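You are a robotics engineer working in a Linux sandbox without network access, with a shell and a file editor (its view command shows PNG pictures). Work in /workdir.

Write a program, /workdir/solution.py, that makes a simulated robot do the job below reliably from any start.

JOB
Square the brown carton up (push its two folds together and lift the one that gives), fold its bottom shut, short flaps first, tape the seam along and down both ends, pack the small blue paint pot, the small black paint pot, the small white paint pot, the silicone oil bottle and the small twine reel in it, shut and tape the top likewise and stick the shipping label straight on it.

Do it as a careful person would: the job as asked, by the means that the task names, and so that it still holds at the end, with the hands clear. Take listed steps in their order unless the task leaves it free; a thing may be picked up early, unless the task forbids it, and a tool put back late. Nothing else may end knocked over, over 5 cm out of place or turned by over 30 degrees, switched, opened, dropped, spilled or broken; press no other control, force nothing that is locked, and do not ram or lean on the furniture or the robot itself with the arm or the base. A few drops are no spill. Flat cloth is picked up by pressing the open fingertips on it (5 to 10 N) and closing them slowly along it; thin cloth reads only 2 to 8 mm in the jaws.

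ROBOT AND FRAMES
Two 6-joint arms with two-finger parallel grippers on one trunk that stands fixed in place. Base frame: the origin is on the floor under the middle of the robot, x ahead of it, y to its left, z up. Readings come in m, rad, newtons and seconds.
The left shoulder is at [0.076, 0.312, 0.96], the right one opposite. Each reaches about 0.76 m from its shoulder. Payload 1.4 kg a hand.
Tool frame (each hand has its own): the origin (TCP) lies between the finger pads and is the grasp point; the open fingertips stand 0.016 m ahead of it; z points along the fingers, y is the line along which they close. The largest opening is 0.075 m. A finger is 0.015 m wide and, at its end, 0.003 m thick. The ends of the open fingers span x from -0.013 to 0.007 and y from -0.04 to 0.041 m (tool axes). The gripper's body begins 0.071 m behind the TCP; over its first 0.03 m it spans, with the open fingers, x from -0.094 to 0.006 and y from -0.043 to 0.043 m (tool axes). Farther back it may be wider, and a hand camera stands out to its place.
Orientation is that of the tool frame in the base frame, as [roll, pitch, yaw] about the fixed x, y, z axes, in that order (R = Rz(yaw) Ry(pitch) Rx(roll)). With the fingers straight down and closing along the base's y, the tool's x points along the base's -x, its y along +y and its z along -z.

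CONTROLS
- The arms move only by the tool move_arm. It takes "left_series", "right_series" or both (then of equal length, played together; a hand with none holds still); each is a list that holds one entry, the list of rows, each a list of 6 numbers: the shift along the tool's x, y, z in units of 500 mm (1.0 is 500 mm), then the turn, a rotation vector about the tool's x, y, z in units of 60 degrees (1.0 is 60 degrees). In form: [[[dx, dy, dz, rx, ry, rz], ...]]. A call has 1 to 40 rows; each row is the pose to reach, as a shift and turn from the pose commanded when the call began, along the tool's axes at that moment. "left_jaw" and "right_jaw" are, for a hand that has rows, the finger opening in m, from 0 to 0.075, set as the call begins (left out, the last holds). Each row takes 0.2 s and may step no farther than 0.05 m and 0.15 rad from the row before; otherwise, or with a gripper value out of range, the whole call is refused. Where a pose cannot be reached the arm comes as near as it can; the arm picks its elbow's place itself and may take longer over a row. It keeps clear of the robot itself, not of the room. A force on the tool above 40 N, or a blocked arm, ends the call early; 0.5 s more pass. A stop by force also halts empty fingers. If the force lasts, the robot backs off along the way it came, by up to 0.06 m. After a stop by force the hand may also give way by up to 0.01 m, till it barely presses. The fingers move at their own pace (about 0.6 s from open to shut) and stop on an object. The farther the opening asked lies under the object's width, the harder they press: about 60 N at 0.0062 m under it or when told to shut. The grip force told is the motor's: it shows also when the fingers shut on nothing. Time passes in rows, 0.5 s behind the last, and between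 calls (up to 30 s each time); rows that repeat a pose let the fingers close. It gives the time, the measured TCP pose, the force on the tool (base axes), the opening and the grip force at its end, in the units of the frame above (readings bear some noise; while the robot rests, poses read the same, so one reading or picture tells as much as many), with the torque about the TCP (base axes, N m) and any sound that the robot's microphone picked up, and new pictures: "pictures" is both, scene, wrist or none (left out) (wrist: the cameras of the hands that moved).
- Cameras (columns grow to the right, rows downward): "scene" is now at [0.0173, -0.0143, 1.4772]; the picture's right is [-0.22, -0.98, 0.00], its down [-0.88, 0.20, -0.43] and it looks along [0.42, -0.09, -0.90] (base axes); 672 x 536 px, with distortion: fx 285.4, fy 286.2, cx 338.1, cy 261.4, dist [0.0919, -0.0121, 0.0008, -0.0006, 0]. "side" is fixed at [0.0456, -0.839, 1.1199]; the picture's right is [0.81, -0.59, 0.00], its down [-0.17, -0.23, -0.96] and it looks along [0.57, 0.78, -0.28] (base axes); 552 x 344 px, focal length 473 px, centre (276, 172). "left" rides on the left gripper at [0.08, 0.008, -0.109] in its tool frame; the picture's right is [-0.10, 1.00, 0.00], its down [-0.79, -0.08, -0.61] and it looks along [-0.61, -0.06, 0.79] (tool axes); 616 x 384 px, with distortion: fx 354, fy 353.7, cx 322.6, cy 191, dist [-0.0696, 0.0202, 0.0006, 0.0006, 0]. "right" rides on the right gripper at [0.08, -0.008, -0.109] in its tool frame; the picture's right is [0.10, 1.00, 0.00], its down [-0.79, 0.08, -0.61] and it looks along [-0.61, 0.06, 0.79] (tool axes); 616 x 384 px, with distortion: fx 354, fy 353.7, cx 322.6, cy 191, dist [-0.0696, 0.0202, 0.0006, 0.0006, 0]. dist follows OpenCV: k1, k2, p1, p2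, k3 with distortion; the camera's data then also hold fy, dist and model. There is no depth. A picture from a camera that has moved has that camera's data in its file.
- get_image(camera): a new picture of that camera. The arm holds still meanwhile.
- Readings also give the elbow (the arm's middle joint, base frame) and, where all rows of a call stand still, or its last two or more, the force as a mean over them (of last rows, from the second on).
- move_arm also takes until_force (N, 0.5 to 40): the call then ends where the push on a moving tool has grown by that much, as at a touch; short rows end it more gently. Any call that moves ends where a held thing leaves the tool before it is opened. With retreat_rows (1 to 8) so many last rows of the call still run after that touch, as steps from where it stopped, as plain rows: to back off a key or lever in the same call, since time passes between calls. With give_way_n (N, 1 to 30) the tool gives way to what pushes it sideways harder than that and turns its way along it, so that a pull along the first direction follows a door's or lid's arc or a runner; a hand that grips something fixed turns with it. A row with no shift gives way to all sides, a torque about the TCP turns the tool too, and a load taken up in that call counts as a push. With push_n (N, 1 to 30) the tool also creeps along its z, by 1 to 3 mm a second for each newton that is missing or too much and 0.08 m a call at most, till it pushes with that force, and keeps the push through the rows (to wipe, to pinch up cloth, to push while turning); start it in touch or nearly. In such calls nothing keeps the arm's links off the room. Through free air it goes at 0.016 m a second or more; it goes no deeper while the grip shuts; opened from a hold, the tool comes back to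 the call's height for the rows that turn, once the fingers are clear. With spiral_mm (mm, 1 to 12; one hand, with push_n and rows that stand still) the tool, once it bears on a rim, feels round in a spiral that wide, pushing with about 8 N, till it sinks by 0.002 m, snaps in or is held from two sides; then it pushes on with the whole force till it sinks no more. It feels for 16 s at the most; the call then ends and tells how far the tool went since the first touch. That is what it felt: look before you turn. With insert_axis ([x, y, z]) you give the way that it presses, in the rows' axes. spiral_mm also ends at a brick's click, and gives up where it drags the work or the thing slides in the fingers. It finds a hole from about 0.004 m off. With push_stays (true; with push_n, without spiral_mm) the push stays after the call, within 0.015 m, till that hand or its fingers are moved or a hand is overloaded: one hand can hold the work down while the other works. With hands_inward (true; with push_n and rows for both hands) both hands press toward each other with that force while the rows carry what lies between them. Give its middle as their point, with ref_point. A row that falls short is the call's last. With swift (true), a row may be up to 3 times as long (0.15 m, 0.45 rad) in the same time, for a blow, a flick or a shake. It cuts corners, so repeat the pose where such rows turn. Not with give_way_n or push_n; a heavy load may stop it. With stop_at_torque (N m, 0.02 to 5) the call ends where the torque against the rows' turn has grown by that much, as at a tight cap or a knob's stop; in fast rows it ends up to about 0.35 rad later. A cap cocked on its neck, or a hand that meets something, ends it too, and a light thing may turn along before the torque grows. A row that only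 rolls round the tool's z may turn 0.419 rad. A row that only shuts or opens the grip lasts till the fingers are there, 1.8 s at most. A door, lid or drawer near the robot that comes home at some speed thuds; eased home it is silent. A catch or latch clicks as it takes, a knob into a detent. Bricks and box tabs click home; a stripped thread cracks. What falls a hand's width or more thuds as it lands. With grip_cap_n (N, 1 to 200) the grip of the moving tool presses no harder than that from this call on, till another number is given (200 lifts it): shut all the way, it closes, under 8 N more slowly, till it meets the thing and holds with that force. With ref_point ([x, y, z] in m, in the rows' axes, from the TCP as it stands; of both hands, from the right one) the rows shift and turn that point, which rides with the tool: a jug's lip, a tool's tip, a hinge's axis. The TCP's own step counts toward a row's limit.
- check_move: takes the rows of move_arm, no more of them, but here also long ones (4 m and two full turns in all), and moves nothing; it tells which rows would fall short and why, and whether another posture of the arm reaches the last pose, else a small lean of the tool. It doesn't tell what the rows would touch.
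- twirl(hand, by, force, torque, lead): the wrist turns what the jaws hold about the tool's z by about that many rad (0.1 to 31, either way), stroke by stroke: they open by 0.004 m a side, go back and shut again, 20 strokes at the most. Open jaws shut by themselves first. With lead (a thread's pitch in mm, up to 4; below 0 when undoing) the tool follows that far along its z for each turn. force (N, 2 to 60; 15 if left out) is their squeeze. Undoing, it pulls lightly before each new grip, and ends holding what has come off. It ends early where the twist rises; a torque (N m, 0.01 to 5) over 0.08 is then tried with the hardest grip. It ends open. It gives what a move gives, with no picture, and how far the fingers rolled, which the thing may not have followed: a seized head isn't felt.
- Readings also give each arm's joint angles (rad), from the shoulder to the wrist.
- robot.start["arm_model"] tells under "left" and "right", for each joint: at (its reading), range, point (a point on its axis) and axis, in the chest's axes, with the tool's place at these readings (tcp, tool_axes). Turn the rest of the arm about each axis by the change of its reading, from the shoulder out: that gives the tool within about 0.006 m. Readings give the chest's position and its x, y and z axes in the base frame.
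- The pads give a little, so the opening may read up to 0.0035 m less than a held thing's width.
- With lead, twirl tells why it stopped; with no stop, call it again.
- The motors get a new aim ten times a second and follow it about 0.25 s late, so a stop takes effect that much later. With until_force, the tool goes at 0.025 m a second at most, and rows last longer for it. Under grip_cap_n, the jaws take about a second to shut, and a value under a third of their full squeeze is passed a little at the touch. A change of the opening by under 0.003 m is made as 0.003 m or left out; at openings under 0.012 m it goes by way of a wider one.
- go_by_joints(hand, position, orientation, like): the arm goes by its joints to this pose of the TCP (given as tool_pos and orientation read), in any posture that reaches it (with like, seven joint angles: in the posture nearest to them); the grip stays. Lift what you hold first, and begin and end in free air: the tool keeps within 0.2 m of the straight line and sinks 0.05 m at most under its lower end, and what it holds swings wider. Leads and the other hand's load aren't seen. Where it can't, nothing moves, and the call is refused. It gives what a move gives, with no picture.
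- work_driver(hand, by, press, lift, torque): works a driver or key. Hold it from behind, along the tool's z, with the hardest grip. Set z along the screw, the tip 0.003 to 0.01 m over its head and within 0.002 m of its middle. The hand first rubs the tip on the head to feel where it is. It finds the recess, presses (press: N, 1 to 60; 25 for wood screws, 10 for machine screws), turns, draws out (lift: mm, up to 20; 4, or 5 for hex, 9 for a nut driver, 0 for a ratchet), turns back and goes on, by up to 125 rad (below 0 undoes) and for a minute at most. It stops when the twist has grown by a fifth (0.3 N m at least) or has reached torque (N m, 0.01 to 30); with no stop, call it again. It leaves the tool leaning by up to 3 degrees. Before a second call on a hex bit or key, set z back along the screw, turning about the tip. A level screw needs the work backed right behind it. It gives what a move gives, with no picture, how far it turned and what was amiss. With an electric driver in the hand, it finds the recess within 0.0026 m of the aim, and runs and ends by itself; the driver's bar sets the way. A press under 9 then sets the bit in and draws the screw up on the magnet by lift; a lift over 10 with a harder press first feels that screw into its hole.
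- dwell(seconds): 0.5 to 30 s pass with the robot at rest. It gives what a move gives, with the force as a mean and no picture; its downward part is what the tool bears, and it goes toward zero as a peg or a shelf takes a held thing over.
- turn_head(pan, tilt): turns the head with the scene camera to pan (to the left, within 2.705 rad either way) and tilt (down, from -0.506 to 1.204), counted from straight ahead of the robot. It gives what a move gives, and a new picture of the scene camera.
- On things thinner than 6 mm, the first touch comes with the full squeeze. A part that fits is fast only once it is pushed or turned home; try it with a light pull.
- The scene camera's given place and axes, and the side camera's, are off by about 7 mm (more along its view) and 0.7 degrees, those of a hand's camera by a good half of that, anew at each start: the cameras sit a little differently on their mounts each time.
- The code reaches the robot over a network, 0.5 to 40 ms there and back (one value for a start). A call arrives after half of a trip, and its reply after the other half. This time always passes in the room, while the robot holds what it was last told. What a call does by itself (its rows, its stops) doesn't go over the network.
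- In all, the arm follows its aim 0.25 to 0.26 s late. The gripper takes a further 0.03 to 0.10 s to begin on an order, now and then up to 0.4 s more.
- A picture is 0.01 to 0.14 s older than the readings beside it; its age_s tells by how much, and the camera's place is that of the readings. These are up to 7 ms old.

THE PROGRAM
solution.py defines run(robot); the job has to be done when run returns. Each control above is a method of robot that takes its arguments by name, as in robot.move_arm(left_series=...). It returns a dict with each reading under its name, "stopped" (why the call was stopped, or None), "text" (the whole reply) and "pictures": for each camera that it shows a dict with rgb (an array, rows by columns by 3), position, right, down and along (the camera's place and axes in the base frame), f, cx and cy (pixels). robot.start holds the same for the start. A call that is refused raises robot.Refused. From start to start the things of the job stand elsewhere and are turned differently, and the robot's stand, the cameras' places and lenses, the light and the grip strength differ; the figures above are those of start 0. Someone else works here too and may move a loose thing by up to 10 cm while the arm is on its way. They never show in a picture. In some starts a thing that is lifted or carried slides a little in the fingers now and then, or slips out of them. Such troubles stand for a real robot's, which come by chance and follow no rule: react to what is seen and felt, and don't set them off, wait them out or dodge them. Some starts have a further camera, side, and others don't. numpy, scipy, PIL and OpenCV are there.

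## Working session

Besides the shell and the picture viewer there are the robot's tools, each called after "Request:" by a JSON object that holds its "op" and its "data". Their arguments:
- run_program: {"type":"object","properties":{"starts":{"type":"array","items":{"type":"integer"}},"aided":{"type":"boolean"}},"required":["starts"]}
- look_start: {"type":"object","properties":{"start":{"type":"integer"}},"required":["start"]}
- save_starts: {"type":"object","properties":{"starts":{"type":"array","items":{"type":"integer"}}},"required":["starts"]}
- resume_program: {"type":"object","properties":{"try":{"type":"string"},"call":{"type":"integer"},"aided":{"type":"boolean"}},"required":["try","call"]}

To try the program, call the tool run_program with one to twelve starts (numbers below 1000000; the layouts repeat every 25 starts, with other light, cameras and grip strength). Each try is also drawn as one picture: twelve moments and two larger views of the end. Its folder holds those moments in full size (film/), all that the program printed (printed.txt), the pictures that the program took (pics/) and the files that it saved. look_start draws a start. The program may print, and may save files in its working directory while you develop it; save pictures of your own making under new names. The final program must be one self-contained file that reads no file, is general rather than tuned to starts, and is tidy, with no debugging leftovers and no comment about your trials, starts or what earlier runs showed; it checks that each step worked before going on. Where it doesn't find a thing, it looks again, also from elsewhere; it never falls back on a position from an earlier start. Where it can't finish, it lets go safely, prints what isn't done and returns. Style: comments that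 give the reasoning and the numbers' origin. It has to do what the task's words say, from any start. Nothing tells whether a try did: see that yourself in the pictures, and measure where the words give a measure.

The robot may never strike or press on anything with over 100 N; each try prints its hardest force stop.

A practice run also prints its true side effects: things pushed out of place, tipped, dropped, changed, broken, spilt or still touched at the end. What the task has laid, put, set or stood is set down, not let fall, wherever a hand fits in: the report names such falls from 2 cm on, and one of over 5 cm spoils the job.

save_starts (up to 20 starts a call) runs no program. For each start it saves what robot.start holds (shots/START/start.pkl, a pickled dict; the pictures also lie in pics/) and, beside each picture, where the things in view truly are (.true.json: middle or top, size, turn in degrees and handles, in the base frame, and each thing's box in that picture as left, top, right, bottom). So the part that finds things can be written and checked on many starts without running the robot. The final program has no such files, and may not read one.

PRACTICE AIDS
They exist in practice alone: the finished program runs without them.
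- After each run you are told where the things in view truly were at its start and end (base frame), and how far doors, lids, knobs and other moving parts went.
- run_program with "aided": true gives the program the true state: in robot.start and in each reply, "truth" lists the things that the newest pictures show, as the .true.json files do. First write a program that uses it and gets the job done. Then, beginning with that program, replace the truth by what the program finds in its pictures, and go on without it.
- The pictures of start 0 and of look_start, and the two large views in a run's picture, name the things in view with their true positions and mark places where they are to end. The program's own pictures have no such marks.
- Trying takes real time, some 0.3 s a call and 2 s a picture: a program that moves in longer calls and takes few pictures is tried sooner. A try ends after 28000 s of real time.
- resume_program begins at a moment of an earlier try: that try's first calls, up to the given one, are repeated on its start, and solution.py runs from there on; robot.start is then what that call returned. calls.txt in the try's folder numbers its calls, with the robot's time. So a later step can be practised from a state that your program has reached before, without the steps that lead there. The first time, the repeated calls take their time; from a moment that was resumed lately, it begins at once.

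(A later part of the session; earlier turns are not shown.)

```bash
cd /workdir && cat src/p3_things.py
```

```text
from p2_picture import *  #dev

# ---------------------------------------------------------------------------------------------
# The things of the job, by their measured sizes
# ---------------------------------------------------------------------------------------------

RING = np.c_[np.cos(np.arange(16) * np.pi / 8), np.sin(np.arange(16) * np.pi / 8), np.zeros(16)]


def drum(radius, low, high, middle=ZERO):
    return np.r_[RING * radius + UP * low, RING * radius + UP * high] + middle


def cuboid(xs, ys, zs):
    return np.array(list(itertools.product(xs, ys, zs)))


def rigid(parts):
    """The model of a rigid thing: its parts at a given pose."""
    return lambda M: [(app(M, points), colour) for points, colour in parts]


# The carton, between the mid-planes of its walls. Its frame has y along the seam and z toward the
# end that is up; its sides are named as the robot sees them while it stands.
HALF_WIDTH, HALF_LENGTH, WALL, FLAP, CARD = 0.0775, 0.105, 0.101, 0.078, 0.0035
NEAR, LEFT, FAR, RIGHT = range(4)
OPEN, SHUT = np.zeros(4), np.full(4, 90.0)


def carton_wall(side, square):
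    """A frame in the middle of a wall, x outward; square is the angle between the walls."""
    across = Rz(square - 90) @ [HALF_WIDTH, 0, 0]
    middle = (-across, [0, HALF_LENGTH, 0], across, [0, -HALF_LENGTH, 0])[side]
    return frame(middle, Rz(180 - 90 * side + side % 2 * (square - 90)))


def carton_plates(middle, square, upper=OPEN, lower=OPEN):
    """For each side its wall, its upper flap and its lower flap."""
    plates = []
    for side in range(4):
        wall, width = middle @ carton_wall(side, square), 2 * (HALF_LENGTH, HALF_WIDTH)[side % 2]
        plates.append(Box(wall, [CARD, width, WALL]))
        for end, angle in ((1, upper[side]), (-1, lower[side])):
            # The short flaps are hinged one card's thickness deeper, so that they lie underneath.
            crease = frame(UP * end * (WALL / 2 - CARD * (side % 2)), Ry(-end * angle))
            plates.append(Box(wall @ crease @ frame(UP * end * FLAP / 2), [CARD, width - 0.005, FLAP]))
    return plates


def lying_plates(M, square, far_flaps=OPEN):
    """The carton on its long wall, whose middle is at M; y points along that wall to the left fold."""
    across = Rz(square - 90) @ [HALF_WIDTH, 0, 0]
    return carton_plates(M @ frame(UP * CARD / 2, Ry(-90)) @ frame(across), square, OPEN, far_flaps)


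def card(plates):
    return [(plate.corners(), 'card') for plate in plates]


def flat_carton(M):
    return card(lying_plates(M, 2))


# The tape gun lies on its side. Its frame is in the middle of the handle, x toward the head.
GUN_HEIGHT, GUN_WEIGHT, GUN_MIDDLE = 0.029, 3.7, np.array([0.115, 0.012, 0])
ROLL, ROLLER, ROLLER_RADIUS = np.array([0.13, 0.027, 0]), np.array([0.234, -0.032, 0]), 0.012
GUN_BALLS = np.array([(-0.04, 0, 0, 0.025), (0, 0, 0, 0.025), (0.04, 0, 0, 0.025), (*ROLL, 0.058),
                      (0.17, 0, 0, 0.035), (0.225, -0.025, 0, 0.032)])
GUN_PARTS = [(cuboid((-0.06, 0.07), (-0.011, 0.011), (-0.0135, 0.0135)), 'red'),
             (np.r_[drum(0.012, -0.026, 0.026, ROLLER), drum(0.012, -0.026, 0.026, [0.18, 0, 0])], None),
             (drum(0.053, -0.0245, 0.0245, ROLL), 'tape')]
GUN_PLATE = np.c_[[0.057, 0.057, 0.156, 0.235, 0.226, 0.155], [-0.015, 0.04, 0.041, -0.025, -0.04, -0.025],
                  np.full(6, -0.028)]
OVER = frame(R=Rx(180))
# After a fall it may also lie on its other side, or stand on its handle's end and its roll or its roller.
GUN_ATTITUDES = np.array([frame(), OVER, frame(UP * 0.005, Ry(-20) @ Rx(-90)), frame(UP * -0.011, Ry(-6) @ Rx(90))])
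HEAD_PLACE = np.array([0, 0, 1.48])


def gun(M):
    """On its proper side it shows the roll's hub; on the other one a steel plate covers half of that."""
    side = np.sign(app(inv(M), HEAD_PLACE)[2])
    plate = GUN_PLATE if side < 0 else np.tile(ROLLER, (len(GUN_PLATE), 1))
    return rigid([*GUN_PARTS, (drum(0.0355, 0.023 * side, 0.024 * side, ROLL), 'red'), (plate, None)])(M)


# The label lies on its feeder. Their frame is in the label's middle, x away from its free end.
LABEL_HEIGHT, LABEL = 0.075, cuboid((-0.057, 0.057), (-0.038, 0.038), (0, 0.0001))
FEEDER = cuboid((-0.028, 0.084), (-0.06, 0.06), (-LABEL_HEIGHT, -0.001))
label = rigid([(LABEL, 'white')])
feeder = rigid([(FEEDER, 'black'), (LABEL, 'white')])


class Item:
    """A thing to be packed, with its frame under its foot.

    It is taken by its top, with the TCP at the height grip; held is its width there. Standing, it is
    known by the parts of its top. Lying, it may hide those, so its whole outline counts.
    """

    def __init__(self, name, height, width, grip, held, parts, outline=()):
        self.name, self.height, self.width, self.grip, self.held = name, height, width, grip, held
        self.model, self.outlined = rigid(parts), rigid(outline or parts)
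        self.bare = rigid([(points, 'thing') for points, _ in outline] or parts)
        self.lying = frame([height / 2, 0, width / 2], Rz(180) @ Ry(90))  # with its foot toward x, its own x down

    @staticmethod
    def stands(pose):
        return pose[2, 2] > 0.5

    def under(self, pose):
        """The point under its middle on which it rests."""
        return app(pose, ZERO if self.stands(pose) else [self.width / 2, 0, self.height / 2])


def paint_pot(colour):
    # The paper label on the lower half may face any way.
    body = np.r_[drum(0.019, 0, 0.001), drum(0.0215, 0.003, 0.038), drum(0.016, 0.045, 0.046)]
    lid = drum(0.0187, 0.047, 0.0595)
    return Item(f'{colour} paint pot', 0.06, 0.044, 0.06, 0.037,
                [(drum(0.022, 0, 0.032), None), (drum(0.0215, 0.032, 0.038), colour), (lid, colour)],
                [(body, 'thing'), (lid, colour)])


def oil_bottle():
    body, cap = drum(0.016, 0, 0.04), drum(0.0092, 0.062, 0.074)
    shoulder = np.r_[drum(0.0155, 0.04, 0.05), drum(0.008, 0.05, 0.06)]
    return Item('oil bottle', 0.074, 0.032, 0.049, 0.031, [(body, None), (shoulder, 'yellow'), (cap, 'white')],
                [(body, 'thing'), (shoulder, 'yellow'), (cap, 'thing')])


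MAT = 0.006
# The reel's flanges have the bench's colour, so it has no outline of its own; but its two ends are alike.
ITEMS = [paint_pot('blue'), paint_pot('black'), paint_pot('white'), oil_bottle(),
         Item('twine reel', 0.052, 0.044, 0.048, 0.043,
              [(drum(0.0195, 0.003, 0.05), 'red'), (drum(0.022, 0.05, 0.052), 'buff')])]


# ---------------------------------------------------------------------------------------------
# Looking
# ---------------------------------------------------------------------------------------------

class Sighting:
    """Where a thing was seen, its further measures, and how far to trust that."""

    def __init__(self, pictures, model, pose, shape, doubt, share, score):
        self.pictures, self.model, self.pose, self.shape = pictures, model, pose, shape
        self.doubt, self.share, self.score, self.merit = doubt, share, score, score + 0.5 * share

    @property
    def sure(self):
        """Most of the outline is there, the colours fill it, and its place is known to 4 mm."""
        return bool(self.share > 0.55 and self.score > 0.35 and self.doubt[:2].max() < 0.004)

    @property
    def clear(self):
        """No second look is needed. A model with free measures can be bent to fit a wrong place."""
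        return self.sure and (self.share > 0.75 or not len(self.shape))


def measure(pictures, model, guess, shape=(), slack=()):
    """Fits model(pose, *shape) near a guess: the pose shifts and turns on the bench."""
    def placed(x):
        return frame(guess[:3, 3] + [x[0], x[1], 0], Rz(x[2]) @ guess[:3, :3])

    def parts(x):
        return model(placed(x), *(shape + x[3:]))

    x, doubt, share = fit(pictures, parts, [0.01, 0.01, 8, *slack], (0.016, 0.01, 0.006, 0.004))
    score = max(picture.best_shift(parts(x), ZERO[None])[1] for picture in pictures)
    return Sighting(pictures, model, placed(x), shape + x[3:], doubt, share, score)


def likeliest(*sightings):
    return max(sightings, key=lambda seen: seen.merit)


def search(picture, model, middle, reach, turns=(0,), shape=(), slack=()):
    """The best sighting within reach (along x, y) of a pose, at about one of these turns from it."""
    # A thing looks much the same within 8 cm, so one drawing serves a tile of twice that.
    tiles = [np.linspace(-r, r, 2 * int(np.ceil(r / 0.08)) + 1) for r in reach]
    shifts = np.array(list(itertools.product(*[np.arange(0, 2 * (t[1] - t[0]), 0.003) - (t[1] - t[0])
                                               for t in tiles], [0])))
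    found = []
    for x, y, by in itertools.product(tiles[0][1::2], tiles[1][1::2], turns):
        seed = frame(middle[:3, 3] + [x, y, 0], Rz(by) @ middle[:3, :3])
        shift, score = picture.best_shift(model(seed, *shape), shifts)
        found.append((score, moved(seed, shift)))
    found.sort(key=lambda pair: -pair[0])

    def refined(pose):
        # The fit draws a long thing round by 4 degrees at the most, so the turns in between are tried first.
        step, near = np.ptp(turns) / max(len(turns) - 1, 1), cuboid(*[np.arange(-0.03, 0.031, 0.003)] * 2, [0])
        seeds = [frame(pose[:3, 3], Rz(by) @ pose[:3, :3]) for by in np.unique(np.linspace(-0.6, 0.6, 7) * step)]
        fits = [picture.best_shift(model(seed, *shape), near) for seed in seeds]
        k = np.argmax([score for _, score in fits])
        return measure([picture], model, moved(seeds[k], fits[k][0]), shape, slack)

    return likeliest(*[refined(pose) for _, pose in found[:3]])


def bench_edge(picture):
    """The x at which the bench begins; its edge runs along y."""
    xs, ys = np.arange(0.14, 0.5, 0.003), np.arange(-0.72, 0.3, 0.01)
    pixels = picture.project(cuboid(xs, ys, [TABLE]))
    seen = (picture.at(picture.hidden, pixels) == 0).reshape(len(xs), -1)
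    wood = picture.at(picture.layer('bench'), pixels).reshape(len(xs), -1)
    rise = (wood[4:] - wood[:-4]) * seen[4:] * seen[:-4]
    return xs[2 + np.convolve(rise.sum(1), np.ones(3), 'same').argmax()]


def ground(picture, x, y):
    """A level frame on the mat or the bench at x, y, and the share of a disc there that shows it."""
    pixels = picture.project(np.r_[RING[::2] * 0.015, RING * 0.03] + [x, y, TABLE + MAT / 2])
    seen = picture.at(picture.hidden, pixels) == 0
    mat, bench = ((picture.at(picture.layer(colour), pixels) * seen).mean() for colour in ('mat', 'bench'))
    return frame([x, y, TABLE + MAT * (mat > bench)]), max(mat, bench)


def search_item(picture, item, near):
    """Its colour tells which thing it is; its bare outline then tells whether it stands, or which way it lies."""
    reach = [0.28 * np.linalg.norm(near - picture.pose[:3, 3])] * 2  # 0.24 m for the head
    standing = search(picture, item.model, frame(near), reach)
    if standing.clear and standing.share > 0.8:
        return standing
    coloured = likeliest(search(picture, item.outlined, frame(near), reach),
                         search(picture, item.outlined, frame(near) @ item.lying, reach, range(0, 360, 30)))
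    foot = ground(picture, *item.under(coloured.pose)[:2])[0]
    seen = likeliest(*[search(picture, item.bare, foot @ attitude, (0.02, 0.02))
                       for attitude in [frame()] + [frame(R=Rz(by)) @ item.lying for by in range(0, 360, 20)]])
    # A thing of the same shape and another colour scores up to 0.45, which is thus too little to be sure.
    seen.score = min(seen.score, coloured.score - 0.13)
    return seen


# Pan and tilt from which the head sees the whole bench, and two others to look again from.
HEAD, OTHER_HEADS = (-0.35, 1.0), ((0.15, 0.95), (-0.8, 1.0))
BALL = np.r_[RING, RING[:, [2, 0, 1]], RING[:, [1, 2, 0]]]


class Eye:
    """The cameras. Its pictures come with corrected poses and with the arms marked as hidden."""

    def __init__(self, rig):
        self.rig, self.head, self.bench = rig, None, {}
        self.errors = {name: np.zeros(6) for name in ('scene', 'left', 'right')}
        self.mounts = {arm.name: inv(arm.reading) @ Picture(rig.robot.start['pictures'][arm.name]).told
                       for arm in rig.arms}

    def hand_cameras(self, arm, angles):
        return arm.posture(angles).tools @ self.mounts[arm.name] @ twist(self.errors[arm.name])

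    def take(self, camera):
        picture = Picture(self.rig.call('get_image', camera=camera)['pictures'][camera])
        picture.pose = picture.told @ twist(self.errors[camera])
        for arm in self.rig.arms:
            if arm.name == camera:
                picture.pose = self.hand_cameras(arm, arm.angles)[0]
                # The hand is dark, so the dark pixels near its drawing are taken for it too.
                hand = [finger_points(arm.opening, 1), finger_points(arm.opening, -1),
                        HAND_BODY[HAND_BODY[:, 2] > -0.09]]
                drawn = picture.draw([app(arm.pose, part) for part in hand])
                dark = (cv2.dilate(drawn, np.ones((31, 31))) > 0) & (picture.tones[..., 2] < 4.45)
                picture.hidden |= cv2.dilate(drawn | dark, np.ones((7, 7))) > 0
        for arm in self.rig.arms:
            if arm.name != camera:
                balls = arm.balls(loaded=False)
                balls = balls[app(inv(picture.pose), balls[:, :3])[:, 2] > balls[:, 3] + 0.02]
                picture.hide([ball[:3] + (ball[3] + 0.005) * BALL for ball in balls])
        picture.bench = self.bench[camera] if camera in self.bench else bench_tones([picture])
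        return picture

    def scene(self, head=HEAD):
        if head != self.head:
            self.rig.call('turn_head', pan=head[0], tilt=head[1])
            self.head = head
        return self.take('scene')

    def viewpoints(self, arm, points, boxes, count=7):
        """Postures, as unlike as can be, from which the hand's camera sees most of the points."""
        # The ranges keep the hand over the bench and the joints off their stops.
        Q = np.random.default_rng(0).uniform([-1.3, -0.4, 0.6, -1.4, 0.3, -1.9],
                                             [1.5, 1.2, 2.6, 1.4, 2.8, 1.9], (200000, 6))
        cameras = self.hand_cameras(arm, Q)
        seen = (points - cameras[:, None, :3, 3]) @ cameras[:, :3, :3]
        u, v = np.moveaxis(seen[..., :2] / seen[..., 2:].clip(0.01), 2, 0)
        # The shut fingers fill a wedge at the bottom of the picture.
        share = ((abs(u) < 0.8) & (v > -0.48) & (v < np.minimum(0.35, abs(u) - 0.1))).mean(1)
        # From 33 degrees up, the camera looks over the things that stand beside the points.
        away = np.linalg.norm(seen.mean(1), axis=1)
        good = (share > 0.8) & (away < 0.58) & (cameras[:, 2, 3] - TABLE > 0.55 * away)
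        Q = Q[good][arm.room(Q[good], boxes) > 0.04]
        self.candidates = len(Q)  #dev
        if len(Q) < count:
            raise Trouble(f'the {arm.name} camera cannot be brought over the carton')
        chosen = [Q[np.linalg.norm(Q - Q.mean(0), axis=1).argmax()]]
        while len(chosen) < count:
            chosen.append(Q[cdist(Q, chosen).min(1).argmax()])
        return sorted(chosen, key=lambda q: q[0])

    def calibrate(self, flat, scenes, views):
        """Finds the joints' and cameras' errors from pictures of the flat carton, whose size is known.

        views holds (arm, angles, picture). Returns where the carton lies.
        """
        names = list(self.errors)
        for name in names:
            own = scenes if name == 'scene' else [picture for arm, _, picture in views if arm.name == name]
            self.bench[name] = bench_tones(own, app(flat, np.r_[RING * 0.03, RING * 0.06] + [0, -HALF_WIDTH, 0]))
            for picture in own:
                picture.bench, picture.layers = self.bench[name], {}

        def cameras(x):
            self.errors = dict(zip(names, x[3:21].reshape(3, 6)))
            self.rig.left.zero, self.rig.right.zero = x[21:].reshape(2, 6)
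            return ([picture.told @ twist(self.errors['scene']) for picture in scenes]
                    + [self.hand_cameras(arm, angles)[0] for arm, angles, _ in views])

        def placed(x):
            return flat @ frame([x[0], x[1], 0], Rz(x[2]))

        # The cameras' errors are as the robot's description gives them; its 2 to 6 degrees at the
        # hand are shared among the joints, most at the wrist.
        spread = np.r_[0.02, 0.02, 2, 0.007, 0.007, 0.012, [0.012] * 3, 2 * ([0.003] * 3 + [0.006] * 3),
                       2 * [0.02, 0.02, 0.02, 0.035, 0.045, 0.05]]
        x, _, share = fit(scenes + [picture for _, _, picture in views], lambda x: flat_carton(placed(x)),
                          spread, (0.06, 0.04, 0.025, 0.015, 0.008, 0.004), cameras)
        print('  calibration', round(share, 2), (x[3:6] * 1000).round(), np.degrees(x[21:]).round(1))  #dev
        if share < 0.6:
            self.bench = {}
            cameras(0 * x)
            raise Trouble('the pictures of the flat carton do not agree')
        return placed(x)
```

```bash
cd /workdir && cat src/p4_bench.py
```

```text
from p3_things import *  #dev

# ---------------------------------------------------------------------------------------------
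# The job: what is known of the bench, and the tape gun's handling
# ---------------------------------------------------------------------------------------------

PARKED = {'left': frame([0.2, 0.58, 1.0], aim(50, 10)), 'right': frame([0.0, -0.66, 0.98], aim(-100, 10))}
# Before anything is found: all that lies on the bench is under 0.1 m high, but for a card that
# stands at its back.
LYING_THINGS = block(on_table(0.6, 0), 0.8, 1.8, 0.09)
BACK, BACK_HEIGHT = 0.68, 0.29


def handle_grip(side, tilt, along=0.025, up=-0.002):
    """A tool pose in the gun's frame. The fingers lean toward the nose; with side 1 the camera is on that side."""
    return frame([along, 0, up], axes(Ry(-tilt) @ -UP, [side, 0, 0]))


# The plain grips reach the gun as it is found, with more tilt the farther off that is. The working
# grip is turned half round, so that the wrist can hold the gun nose down at the carton; it needs the
# gun to lie turned outward. A gun that has fallen may need one of the other turned grips.
PLAIN_GRIPS = [handle_grip(-1, tilt) for tilt in (0, 12, 24, 36)]
TURNED_GRIPS = [handle_grip(1, tilt) for tilt in (0, 12, -12, -24)]
WORKING_GRIP = handle_grip(1, 15, 0.048, -0.005)
HANDLE = 0.014, 0.036  # the opening on it: 22 mm across, 35 mm from corner to corner
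FULL_GRIP, LOOSE = 200, 10

STARTED, SPRUNG = 22, 50  # a flap that has been bent to 45 or 90 degrees springs back to these
FOLDED = 33  # from this angle on, a fingertip takes a long flap down without sliding the carton
BOTTOM_UP, UPRIGHT = 0.177, 0.101  # height of the upper creases, on open flaps and on the bottom
# Edges of the fingers from tip to root: the four of the shut pair, and the back of one open finger.
SHUT_EDGES = np.array([[(tip, side * 0.003, 0.016), (root, side * 0.018, -0.04)]
                       for tip, root in ((-0.012, -0.058), (0.006, 0.006)) for side in (-1, 1)])
OPEN_EDGE = np.array([[(-0.003, -0.0405, 0.016), (-0.003, -0.0595, -0.04)]])


class Standing:
    """The standing carton: its frame on the bench, its upper creases' height, its flaps' angles."""

    def __init__(self, pose, rim, square):
        self.pose, self.rim, self.square, self.flaps = pose, rim, square, OPEN.copy()

    def plates(self, pose, square, *flaps):
        return carton_plates(pose @ frame(UP * (self.rim - WALL / 2)), square, flaps,
                             OPEN if self.rim == BOTTOM_UP else SHUT)

    def model(self, pose, *shape):
        return card(self.plates(pose, *shape))

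    def box(self):
        above = FLAP * np.cos(np.radians(min(self.flaps.min(), 85)))
        skew = HALF_WIDTH * abs(np.cos(np.radians(self.square)))
        out = CARD / 2 - FLAP * np.sin(np.radians(min(self.flaps.min(), 0)))
        return block(self.pose, 2 * (HALF_WIDTH + out), 2 * (HALF_LENGTH + skew + out), self.rim + above)

    def in_view(self):
        """The flaps whose angles a picture can tell: the long ones hide the short ones once they lean."""
        return (NEAR, FAR) if self.flaps[[NEAR, FAR]].max() > 15 else (NEAR, FAR, LEFT, RIGHT)

    def outline(self, picture, side=None, angle=None):
        """The pixels that the carton covers, or would cover with one flap at another angle."""
        flaps = np.where(np.arange(4) == side, angle, self.flaps)
        return picture.draw([plate.corners() for plate in self.plates(self.pose, self.square, *flaps)]) > 0

    def raised_flaps(self, picture):
        """The flaps' angles, put right where card shows beyond the outline as a raised flap would."""
        flaps = self.flaps.copy()
        beyond = (cv2.dilate(self.outline(picture).astype(np.uint8), np.ones((5, 5))) == 0) & ~picture.hidden
        for side, angle in itertools.product(self.in_view(), (SPRUNG, STARTED, 0)):
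            only = beyond & self.outline(picture, side, angle)
            if angle < self.flaps[side] - 15 and only.sum() > 25 and picture.layer('card')[only].mean() > 0.75:
                flaps[side] = angle
        return flaps

    def point(self, x, y, z=0.0):
        """A point in the carton's axes, with z counted from the upper creases."""
        return app(self.pose, [x, y, self.rim + z])

    def aim(self, heading, tilt, roll=0.0):
        return self.pose[:3, :3] @ aim(heading, tilt, roll)

    def flap(self, side, angle=0.0):
        """A frame in the middle of a flap's crease: z along the flap, x out of its outer face."""
        return self.pose @ carton_wall(side, self.square) @ frame(UP * self.rim, Ry(-angle))

    def way_down(self, side, last):
        """Angles 8 degrees apart for a finger that folds a flap, from well outside of it."""
        return range(last, int(self.flaps[side]) - 16, -8)[::-1]

    def folding(self, side, angle, R, place, reach=0.056, edges=SHUT_EDGES):
        """The tool pose in which a finger holds a flap at this angle, at a place along its crease.

        At first the finger's slanting edge bears on the flap's free edge, which presses the carton
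        down and keeps it from sliding. Once the flap lies along the finger, the tip takes over.
        """
        flap, runs = self.flap(side, angle), edges[:, 1] - edges[:, 0]
        seen = runs @ R.T @ self.flap(side)[:3, :3]
        slants = np.degrees(np.arctan2(-seen[:, 0], seen[:, 2]))
        k = slants.argmax()
        if angle >= slants[k]:
            return touching(app(flap, [0, place, reach]), R, edges[k, 0])
        share = (FLAP - reach) / np.hypot(seen[k, 0], seen[k, 2])
        return touching(app(flap, [0, place + share * seen[k, 1], FLAP]), R, edges[k, 0] + share * runs[k])


class Workplace:
    """Keeps track of the things on the bench, and finds them again when they have moved."""

    def __init__(self, robot):
        self.rig = Rig(robot)
        self.left, self.right = self.rig.arms
        self.eye = Eye(self.rig)
        self.edge = None
        self.lying, self.square, self.far_flaps = None, 2.0, OPEN  # the carton while it does not stand
        self.carton = None
        self.gun = self.gun_home = self.gun_rest = self.grip = None
        self.feeder = None
        self.items = {}

    def feeder_box(self):
        return Box(self.feeder @ frame([0.015, 0, -LABEL_HEIGHT / 2]), [0.145, 0.12, LABEL_HEIGHT])

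    def clutter(self, *without):
        """Boxes round all that is on the bench, but for the things named."""
        if self.edge is None:
            return [LYING_THINGS, block(on_table(BACK + 0.2, -0.15), 0.4, 0.8, BACK_HEIGHT)]
        boxes = {'back': block(on_table(max(BACK, self.edge + 0.44) + 0.2, -0.15), 0.4, 0.8, BACK_HEIGHT),
                 'feeder': self.feeder_box()}
        if self.carton is not None:
            boxes['carton'] = self.carton.box()
        else:
            corners = np.concatenate([plate.corners() for plate in lying_plates(frame(), self.square, self.far_flaps)])
            low, high = corners.min(0), corners.max(0)
            boxes['carton'] = Box(self.lying @ frame((low + high) / 2), high - low)
        if self.grip is None:
            boxes['handle'] = Box(self.gun, [0.12, 0.022, 0.03])
            boxes['gun'] = Box(self.gun @ frame([0.16, 0.018, 0]), [0.17, 0.125, 2 * GUN_HEIGHT])
        for item, pose in self.items.items():
            boxes[item] = block(pose, item.width, item.width, item.height)
        return [box for name, box in boxes.items() if name not in without]

    def park(self, *arms):
        """Move hands out of the head camera's view."""
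        for arm in arms or self.rig.arms:
            if apart(arm.pose, PARKED[arm.name]) > 0.06:
                arm.travel(PARKED[arm.name], self.clutter())

    def look_round(self, what, look, picture=None, free=None):
        """What look finds in a picture; if that fails, again with the free hands parked and the head turned."""
        def pictures():
            yield picture or self.eye.scene()
            for arm in self.rig.arms if free is None else free:
                self.park(arm)
            for head in (HEAD, *OTHER_HEADS):
                yield self.eye.scene(head)

        sightings = []
        for each in pictures():
            seen = look(each)
            check(what, seen, each, seen.model)  #dev
            if seen.clear:
                return seen
            sightings += [seen] * seen.sure
        if not sightings:
            raise Trouble(f'the {what} is not to be seen')
        return max(sightings, key=lambda seen: seen.share)

    def find(self, what, model, middle, reach, turns=(0,), shape=(), slack=(), picture=None, free=None):
        """Search round one or more poses."""
        def look(each):
            return likeliest(*[search(each, model, pose, reach, turns, shape, slack)
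                               for pose in np.reshape(middle, (-1, 4, 4))])

        return self.look_round(what, look, picture, free)

    def track(self, what, model, pose, turns=(0,), shape=(), slack=(), hand=None, picture=None, free=None):
        """Measure a thing where it was last, with a hand's camera if one is given, or else search."""
        near = self.eye.take(hand.name) if hand else picture or self.eye.scene()
        seen = measure([near], model, pose, shape, slack)
        if hand and not seen.clear:
            # At the end of its reach a hand lies up to 20 mm from where it is thought to be.
            seen = search(near, model, pose, (0.03, 0.03), (0,), shape, slack)
        check(what, seen, near, model)  #dev
        if seen.clear:
            return seen
        # Someone else may have moved it by 0.1 m.
        return self.find(what, model, pose, (0.14, 0.14), turns, shape, slack, None if hand else near, free)

    def approach(self, locate, hover):
        """Bring the hands near a thing, and again if it has moved meanwhile or they had to leave."""
        pose = locate(False)
        for _ in range(3):
            hover()
            hands = [arm.pose for arm in self.rig.arms]
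            before, pose = pose, locate(True)
            if apart(pose, before) < 0.012 and np.linalg.norm(turn_between(pose, before)) < 0.15:
                if any(apart(arm.pose, hand) > 0.02 for arm, hand in zip(self.rig.arms, hands)):
                    hover()
                return
        raise Trouble('it does not stay in its place')

    def lying_model(self, pose, square):
        return card(lying_plates(pose, square, self.far_flaps))

    def locate_lying(self, near=False):
        seen = self.track('carton', self.lying_model, self.lying, range(-30, 31, 10), [self.square],
                          [0.1 if self.square < 3 else 8])
        self.lying, self.square = seen.pose, seen.shape[0]
        return self.lying

    def locate_carton(self, near=False, free=None):
        """With a hand near it, less of the carton is seen, so its shape is then taken as known."""
        carton, picture = self.carton, self.eye.scene()
        for _ in range(2):
            seen = self.track('carton', carton.model, carton.pose, range(-75, 91, 15), [carton.square, *carton.flaps],
                              [1] * 5 if near else [5, 6, 6, 6, 6], picture=picture, free=free)
            carton.pose, carton.square, carton.flaps, picture = seen.pose, seen.shape[0], seen.shape[1:], seen.pictures[0]
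            expected, carton.flaps = carton.flaps, carton.raised_flaps(picture)
            if (carton.flaps == expected).all():
                break
            print('   OPEN', carton.flaps.round())  #dev
        return carton.pose

    def locate_item(self, item, hand=None, picture=None):
        """If it is not seen as it was, it has been moved, or it has fallen and may lie any way round."""
        near, pose = self.eye.take(hand.name) if hand else picture or self.eye.scene(), self.items[item]
        stands = item.stands(pose)
        seen = measure([near], item.model, pose) if stands else search(near, item.bare, pose, (0.02, 0.02))
        if hand and stands and not seen.clear:
            seen = search(near, item.model, pose, (0.03, 0.03))
        check(item.name, seen, near, seen.model)  #dev
        # Only a hand's camera tells a lying item's two ends apart for certain.
        if not seen.clear or hand and not stands:
            seen = self.look_round(item.name, lambda each: search_item(each, item, item.under(pose)), near)
        # Whether it is on the mat or beside it makes 4 mm in its measured place.
        under = item.under(seen.pose)
        rise = ground(seen.pictures[0], *under[:2])[0][:3, 3] - under
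        if abs(rise[2]) > MAT / 2:
            seen = measure(seen.pictures, seen.model, moved(seen.pose, rise))
        self.items[item] = seen.pose
        return seen.pose

    def look_at_end(self):
        """A picture of the standing carton's right end and top, from the right hand's camera."""
        arm, carton = self.right, self.carton
        # The camera sees this place, in tool axes, from 0.3 m and just clear of the fingertips.
        in_view = np.array([-0.05, 0, 0.16])
        poses = [touching(carton.point(0, -HALF_LENGTH, -0.03), carton.aim(heading, tilt), in_view)
                 for heading in (80, 70, 60, 50) for tilt in (38, 30, 22)]
        arm.travel(arm.choose(poses, lambda pose: [pose], self.clutter())[0], self.clutter(), 0.075)
        picture = self.eye.take('right')
        self.park(arm)
        return picture

    def tape_on_end(self, picture):
        """Places (x, z from the bench) in a 4 mm grid on the right end wall that show tape."""
        grid = cuboid(np.arange(-0.1, 0.1, 0.004), [-HALF_LENGTH - CARD / 2], np.arange(0, self.carton.rim - 0.004, 0.004))
        taped = grid[picture.at(picture.layer('tape'), picture.project(app(self.carton.pose, grid))) > 0.5]
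        keep(picture, self.carton.model(self.carton.pose, 90, *self.carton.flaps), 'end'); print('   end', len(taped), *((taped.min(0), taped.max(0), np.median(taped, axis=0)) if len(taped) else ()))  #dev
        return taped[:, ::2]

    def see_flaps(self):
        """From above, a half-raised long flap hides in the carton's outline; from the end it shows."""
        carton = self.carton
        self.locate_carton()
        pictures = [self.eye.scene(), self.look_at_end()]

        def agreement(side, angle):
            # Of angles that the pictures cannot tell apart, the one that was expected wins.
            return sum((picture.layer('card') - 0.5)[carton.outline(picture, side, angle) & ~picture.hidden].sum()
                       for picture in pictures) - abs(angle - carton.flaps[side])

        for side in 2 * carton.in_view():
            carton.flaps[side] = max([carton.flaps[side], *range(0, 91, 6)], key=lambda angle: agreement(side, angle))
        print('   flaps', carton.flaps.round(), flaps()); [keep(p, carton.model(carton.pose, carton.square, *carton.flaps), 'flaps') for p in pictures]  #dev

    def see_which_way_up(self):
        """With its bottom taped it has one outline whichever way up it is; the tape on its end tells."""
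        if self.carton is None:
            self.carton = Standing(self.lying @ frame([-FLAP / 2, 0, 0]), UPRIGHT, 90.0)
        self.carton = Standing(self.carton.pose, BOTTOM_UP, 90.0)
        self.carton.flaps = SHUT.copy()
        self.park()
        pose = self.find('carton', self.carton.model, self.carton.pose, (0.15, 0.15), range(-75, 91, 15),
                         [90, *SHUT], [3] * 5).pose
        self.carton.pose = pose
        taped = self.tape_on_end(self.look_at_end())
        if len(taped) < 30:
            raise Trouble("no tape is seen on the carton's end")
        x, z = np.median(taped, axis=0)
        if z < 0.05:
            self.carton = Standing(pose, UPRIGHT, 90.0)
        elif z < 0.11 and x > 0:
            self.carton, self.lying, self.square = None, pose @ frame([FLAP / 2, 0, 0]), 90.0
        elif z < 0.11:
            raise Trouble('the carton lies with its opening away from the hands')

    def see_open_carton(self):
        """While all its flaps are open it may lie, flat or squared to any degree, or stand."""
        picture, standing = self.eye.scene(), Standing(self.lying, BOTTOM_UP, 85.0)
        lying = likeliest(*[search(picture, self.lying_model, self.lying, (0.14, 0.14), range(-30, 31, 15),
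                                   [square], [8]) for square in (2, 25, 50, 75, 100)])
        upright = search(picture, standing.model, self.lying @ frame([0.05, 0, 0]),
                         (0.16, 0.14), range(-30, 31, 15), [85, *OPEN], [8] * 5)
        check('carton', lying, picture, self.lying_model); print('   upright', round(upright.merit, 2), round(lying.merit, 2))  #dev
        if not (lying.sure or upright.sure):
            raise Trouble('the carton is not to be seen')
        if upright.merit > lying.merit:
            self.carton, standing.pose, standing.square = standing, upright.pose, upright.shape[0]
        else:
            self.lying, self.square = lying.pose, max(lying.shape[0], 2)

    def survey(self):
        """Calibrate on the flat carton, then find everything else."""
        self.park()
        flat = self.find('flat carton', flat_carton, on_table(0.45, -0.18), (0.2, 0.2), range(-40, 41, 10)).pose
        scenes, views = [self.eye.scene()], []
        flat = measure(scenes, flat_carton, flat).pose
        for arm in self.rig.arms:
            outline = app(flat, RING * [0.14, 0.2, 0] + [0, -HALF_WIDTH, 0])
            for angles in self.eye.viewpoints(arm, outline, self.clutter()):
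                arm.travel(arm.posture(angles).tools[0], self.clutter(), jaw=0)
                picture = self.eye.take(arm.name)
                views.append((arm, arm.angles, picture))
            self.park(arm)
        scenes.append(self.eye.scene())
        again = measure(scenes[1:], flat_carton, flat)
        if not again.sure or apart(again.pose, flat) > 0.003:
            raise Trouble('the carton was moved during the calibration')
        self.lying = self.eye.calibrate(flat, scenes, views)
        picture = self.eye.scene()
        self.gun = self.gun_home = self.find('tape gun', gun, frame([0.44, -0.56, TABLE + GUN_HEIGHT]),
                                             (0.2, 0.24), range(-40, 41, 10), picture=picture).pose
        self.feeder = self.find('label', feeder, frame([0.6, 0.1, TABLE + LABEL_HEIGHT]), (0.2, 0.3),
                                range(-30, 31, 15), picture=picture).pose
        self.items = {item: self.find(item.name, item.model, frame([0.44, 0.12, TABLE + MAT]), (0.24, 0.32),
                                      picture=picture).pose for item in ITEMS}
        self.edge = bench_edge(picture)

    def locate_gun(self):
        """If it has fallen, it is anywhere on the right of the bench, and in any of its attitudes."""
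        seen, middle = measure([self.eye.scene()], gun, self.gun), frame([0.4, -0.56, TABLE + GUN_HEIGHT])
        if not (seen.clear and seen.share > 0.75):
            seen = self.find('tape gun', gun, middle @ GUN_ATTITUDES, (0.24, 0.4), range(0, 360, 20))
        check('tape gun', seen, seen.pictures[0], gun)  #dev
        self.gun = seen.pose

    def take_gun(self, grip, free=None, force=FULL_GRIP):
        arm = self.right

        def locate(near):
            self.gun = self.track('tape gun', gun, self.gun, range(-30, 31, 10), hand=near and arm, free=free).pose
            return self.gun

        def hover():
            arm.travel(moved(self.gun @ grip, UP * 0.07), self.clutter(), jaw=0.06)

        self.approach(locate, hover)
        pose = self.gun @ grip
        arm.lead([moved(pose, UP * z) for z in (0.045, 0.025, 0.01, 0, 0)], step=0.012)
        if not HANDLE[0] < arm.grip(0, force) < HANDLE[1]:
            raise Trouble("the fingers missed the gun's handle")
        self.hold_gun(grip)
        trace_gun('grip')  #dev
        arm.go(moved(pose, UP * 0.02), moved(pose, UP * 0.1), step=0.02)
        trace_gun('lifted')  #dev
        self.feel_gun()

    def hold_gun(self, grip):
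        self.grip = grip
        self.right.load = Load(np.c_[app(inv(grip), GUN_BALLS[:, :3]), GUN_BALLS[:, 3]], GUN_WEIGHT,
                               app(inv(grip), GUN_MIDDLE))

    def feel_gun(self):
        if self.right.opening < HANDLE[0]:
            raise Trouble('the gun has slipped out of the fingers')

    def see_gun_in_hand(self):
        """Correct the grip by how the held gun is seen; it can slide and turn between the pads.

        The head sees the arm's own error too. Returns a grip that makes up for that, for use near here.
        """
        pictures = [self.eye.scene(), self.eye.take('right')]
        tool, (head, hand) = self.right.pose, [picture.pose for picture in pictures]
        shifts = cuboid(*[np.arange(-0.012, 0.013, 0.003)] * 2, [0])

        def held(grip):
            return gun(tool @ inv(grip))

        def fitted(grip):
            pictures[0].pose = head
            shift = pictures[0].best_shift(held(grip), shifts)[0]
            pictures[0].pose = moved(head, -shift)
            # The pads' normal is the tool's y, so it slides along x and z and turns about y.
            x, _, share = fit(pictures, lambda x: held(grip @ twist(x[:6])),
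                              [0.008, 0.001, 0.004, 0.015, 0.06, 0.015, 0.004, 0.004, 0.004],
                              (0.016, 0.01, 0.006, 0.004), lambda x: [moved(head, -shift - x[6:]), hand])
            print('   droop', np.degrees(turn_between(self.grip, grip)).round(), 'arm', ((shift + x[6:]) * 1000).round()); check_held(x[:6], share, pictures, tool @ inv(grip @ twist(x[:6])), tool @ inv(self.grip))  #dev
            return share, grip @ twist(x[:6]), shift + x[6:]

        # Its weight turns it by 2.5 degrees in the pads. Another angle has to fit clearly better.
        best = max((self.grip @ frame(R=Ry(droop)) for droop in range(-24, 25, 4)),
                   key=lambda grip: pictures[0].best_shift(held(grip), shifts)[1]
                   + pictures[1].best_shift(held(grip), ZERO[None])[1])
        usual, other = fitted(self.grip @ frame([0, 0, 0.002], Ry(2.5))), fitted(best)
        share, grip, shift = other if other[0] > usual[0] + 0.06 else usual
        if share < 0.4:
            raise Trouble('the gun is not as expected in the hand')
        self.hold_gun(grip)
        return grip @ inv(moved(tool, shift)) @ tool

    def put_gun(self, place):
        arm, pose = self.right, place @ self.grip
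        arm.travel(moved(pose, UP * 0.09), self.clutter())
        self.feel_gun()
        arm.lead([moved(pose, UP * 0.04), moved(pose, UP * 0.012)])
        # With the weight no longer allowed for, the soft arm lets the gun down on the bench.
        arm.load, self.grip, self.gun = Load(), None, place
        arm.go(pose, step=0.01)
        arm.grip(0.06)
        clear = pose @ frame([0, 0, -0.04])
        arm.go(clear, moved(clear, UP * 0.05))

    def rest_for_gun(self):
        """A bare place, as far to the right as can be, at which both grips reach the gun."""
        plain = self.right.choose(PLAIN_GRIPS, lambda grip: [moved(self.gun_home @ grip, UP * z) for z in (0, 0.07)])[0]
        picture, grips = self.eye.scene(), (plain, WORKING_GRIP)
        bare = np.maximum(picture.layer('bench'), picture.draw([points for points, _ in gun(self.gun)]) > 0)
        head = np.r_[RING * 0.06 + ROLL, RING[::2] * 0.03 + ROLLER, RING[::2] * 0.03 + [0.19, -0.01, 0]]
        places = [frame([x, y, TABLE + GUN_HEIGHT], Rz(yaw)) for x, y, yaw
                  in itertools.product(np.arange(0.22, 0.43, 0.02), np.arange(-0.77, -0.52, 0.02), range(0, 46, 5))]

        def cost(place):
            taken = 1 - picture.at(bare, picture.project(app(place, head - UP * GUN_HEIGHT))).mean()
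            return 2 * taken + 0.7 * app(place, ROLL)[1]

        # The gun rests on its roll, which has to be well on the bench.
        return self.right.choose([place for place in places if app(place, ROLL)[0] > self.edge + 0.065],
                                 lambda place: [moved(place @ grip, UP * z) for grip in grips for z in (0, 0.07)],
                                 cost=cost)[0]
```

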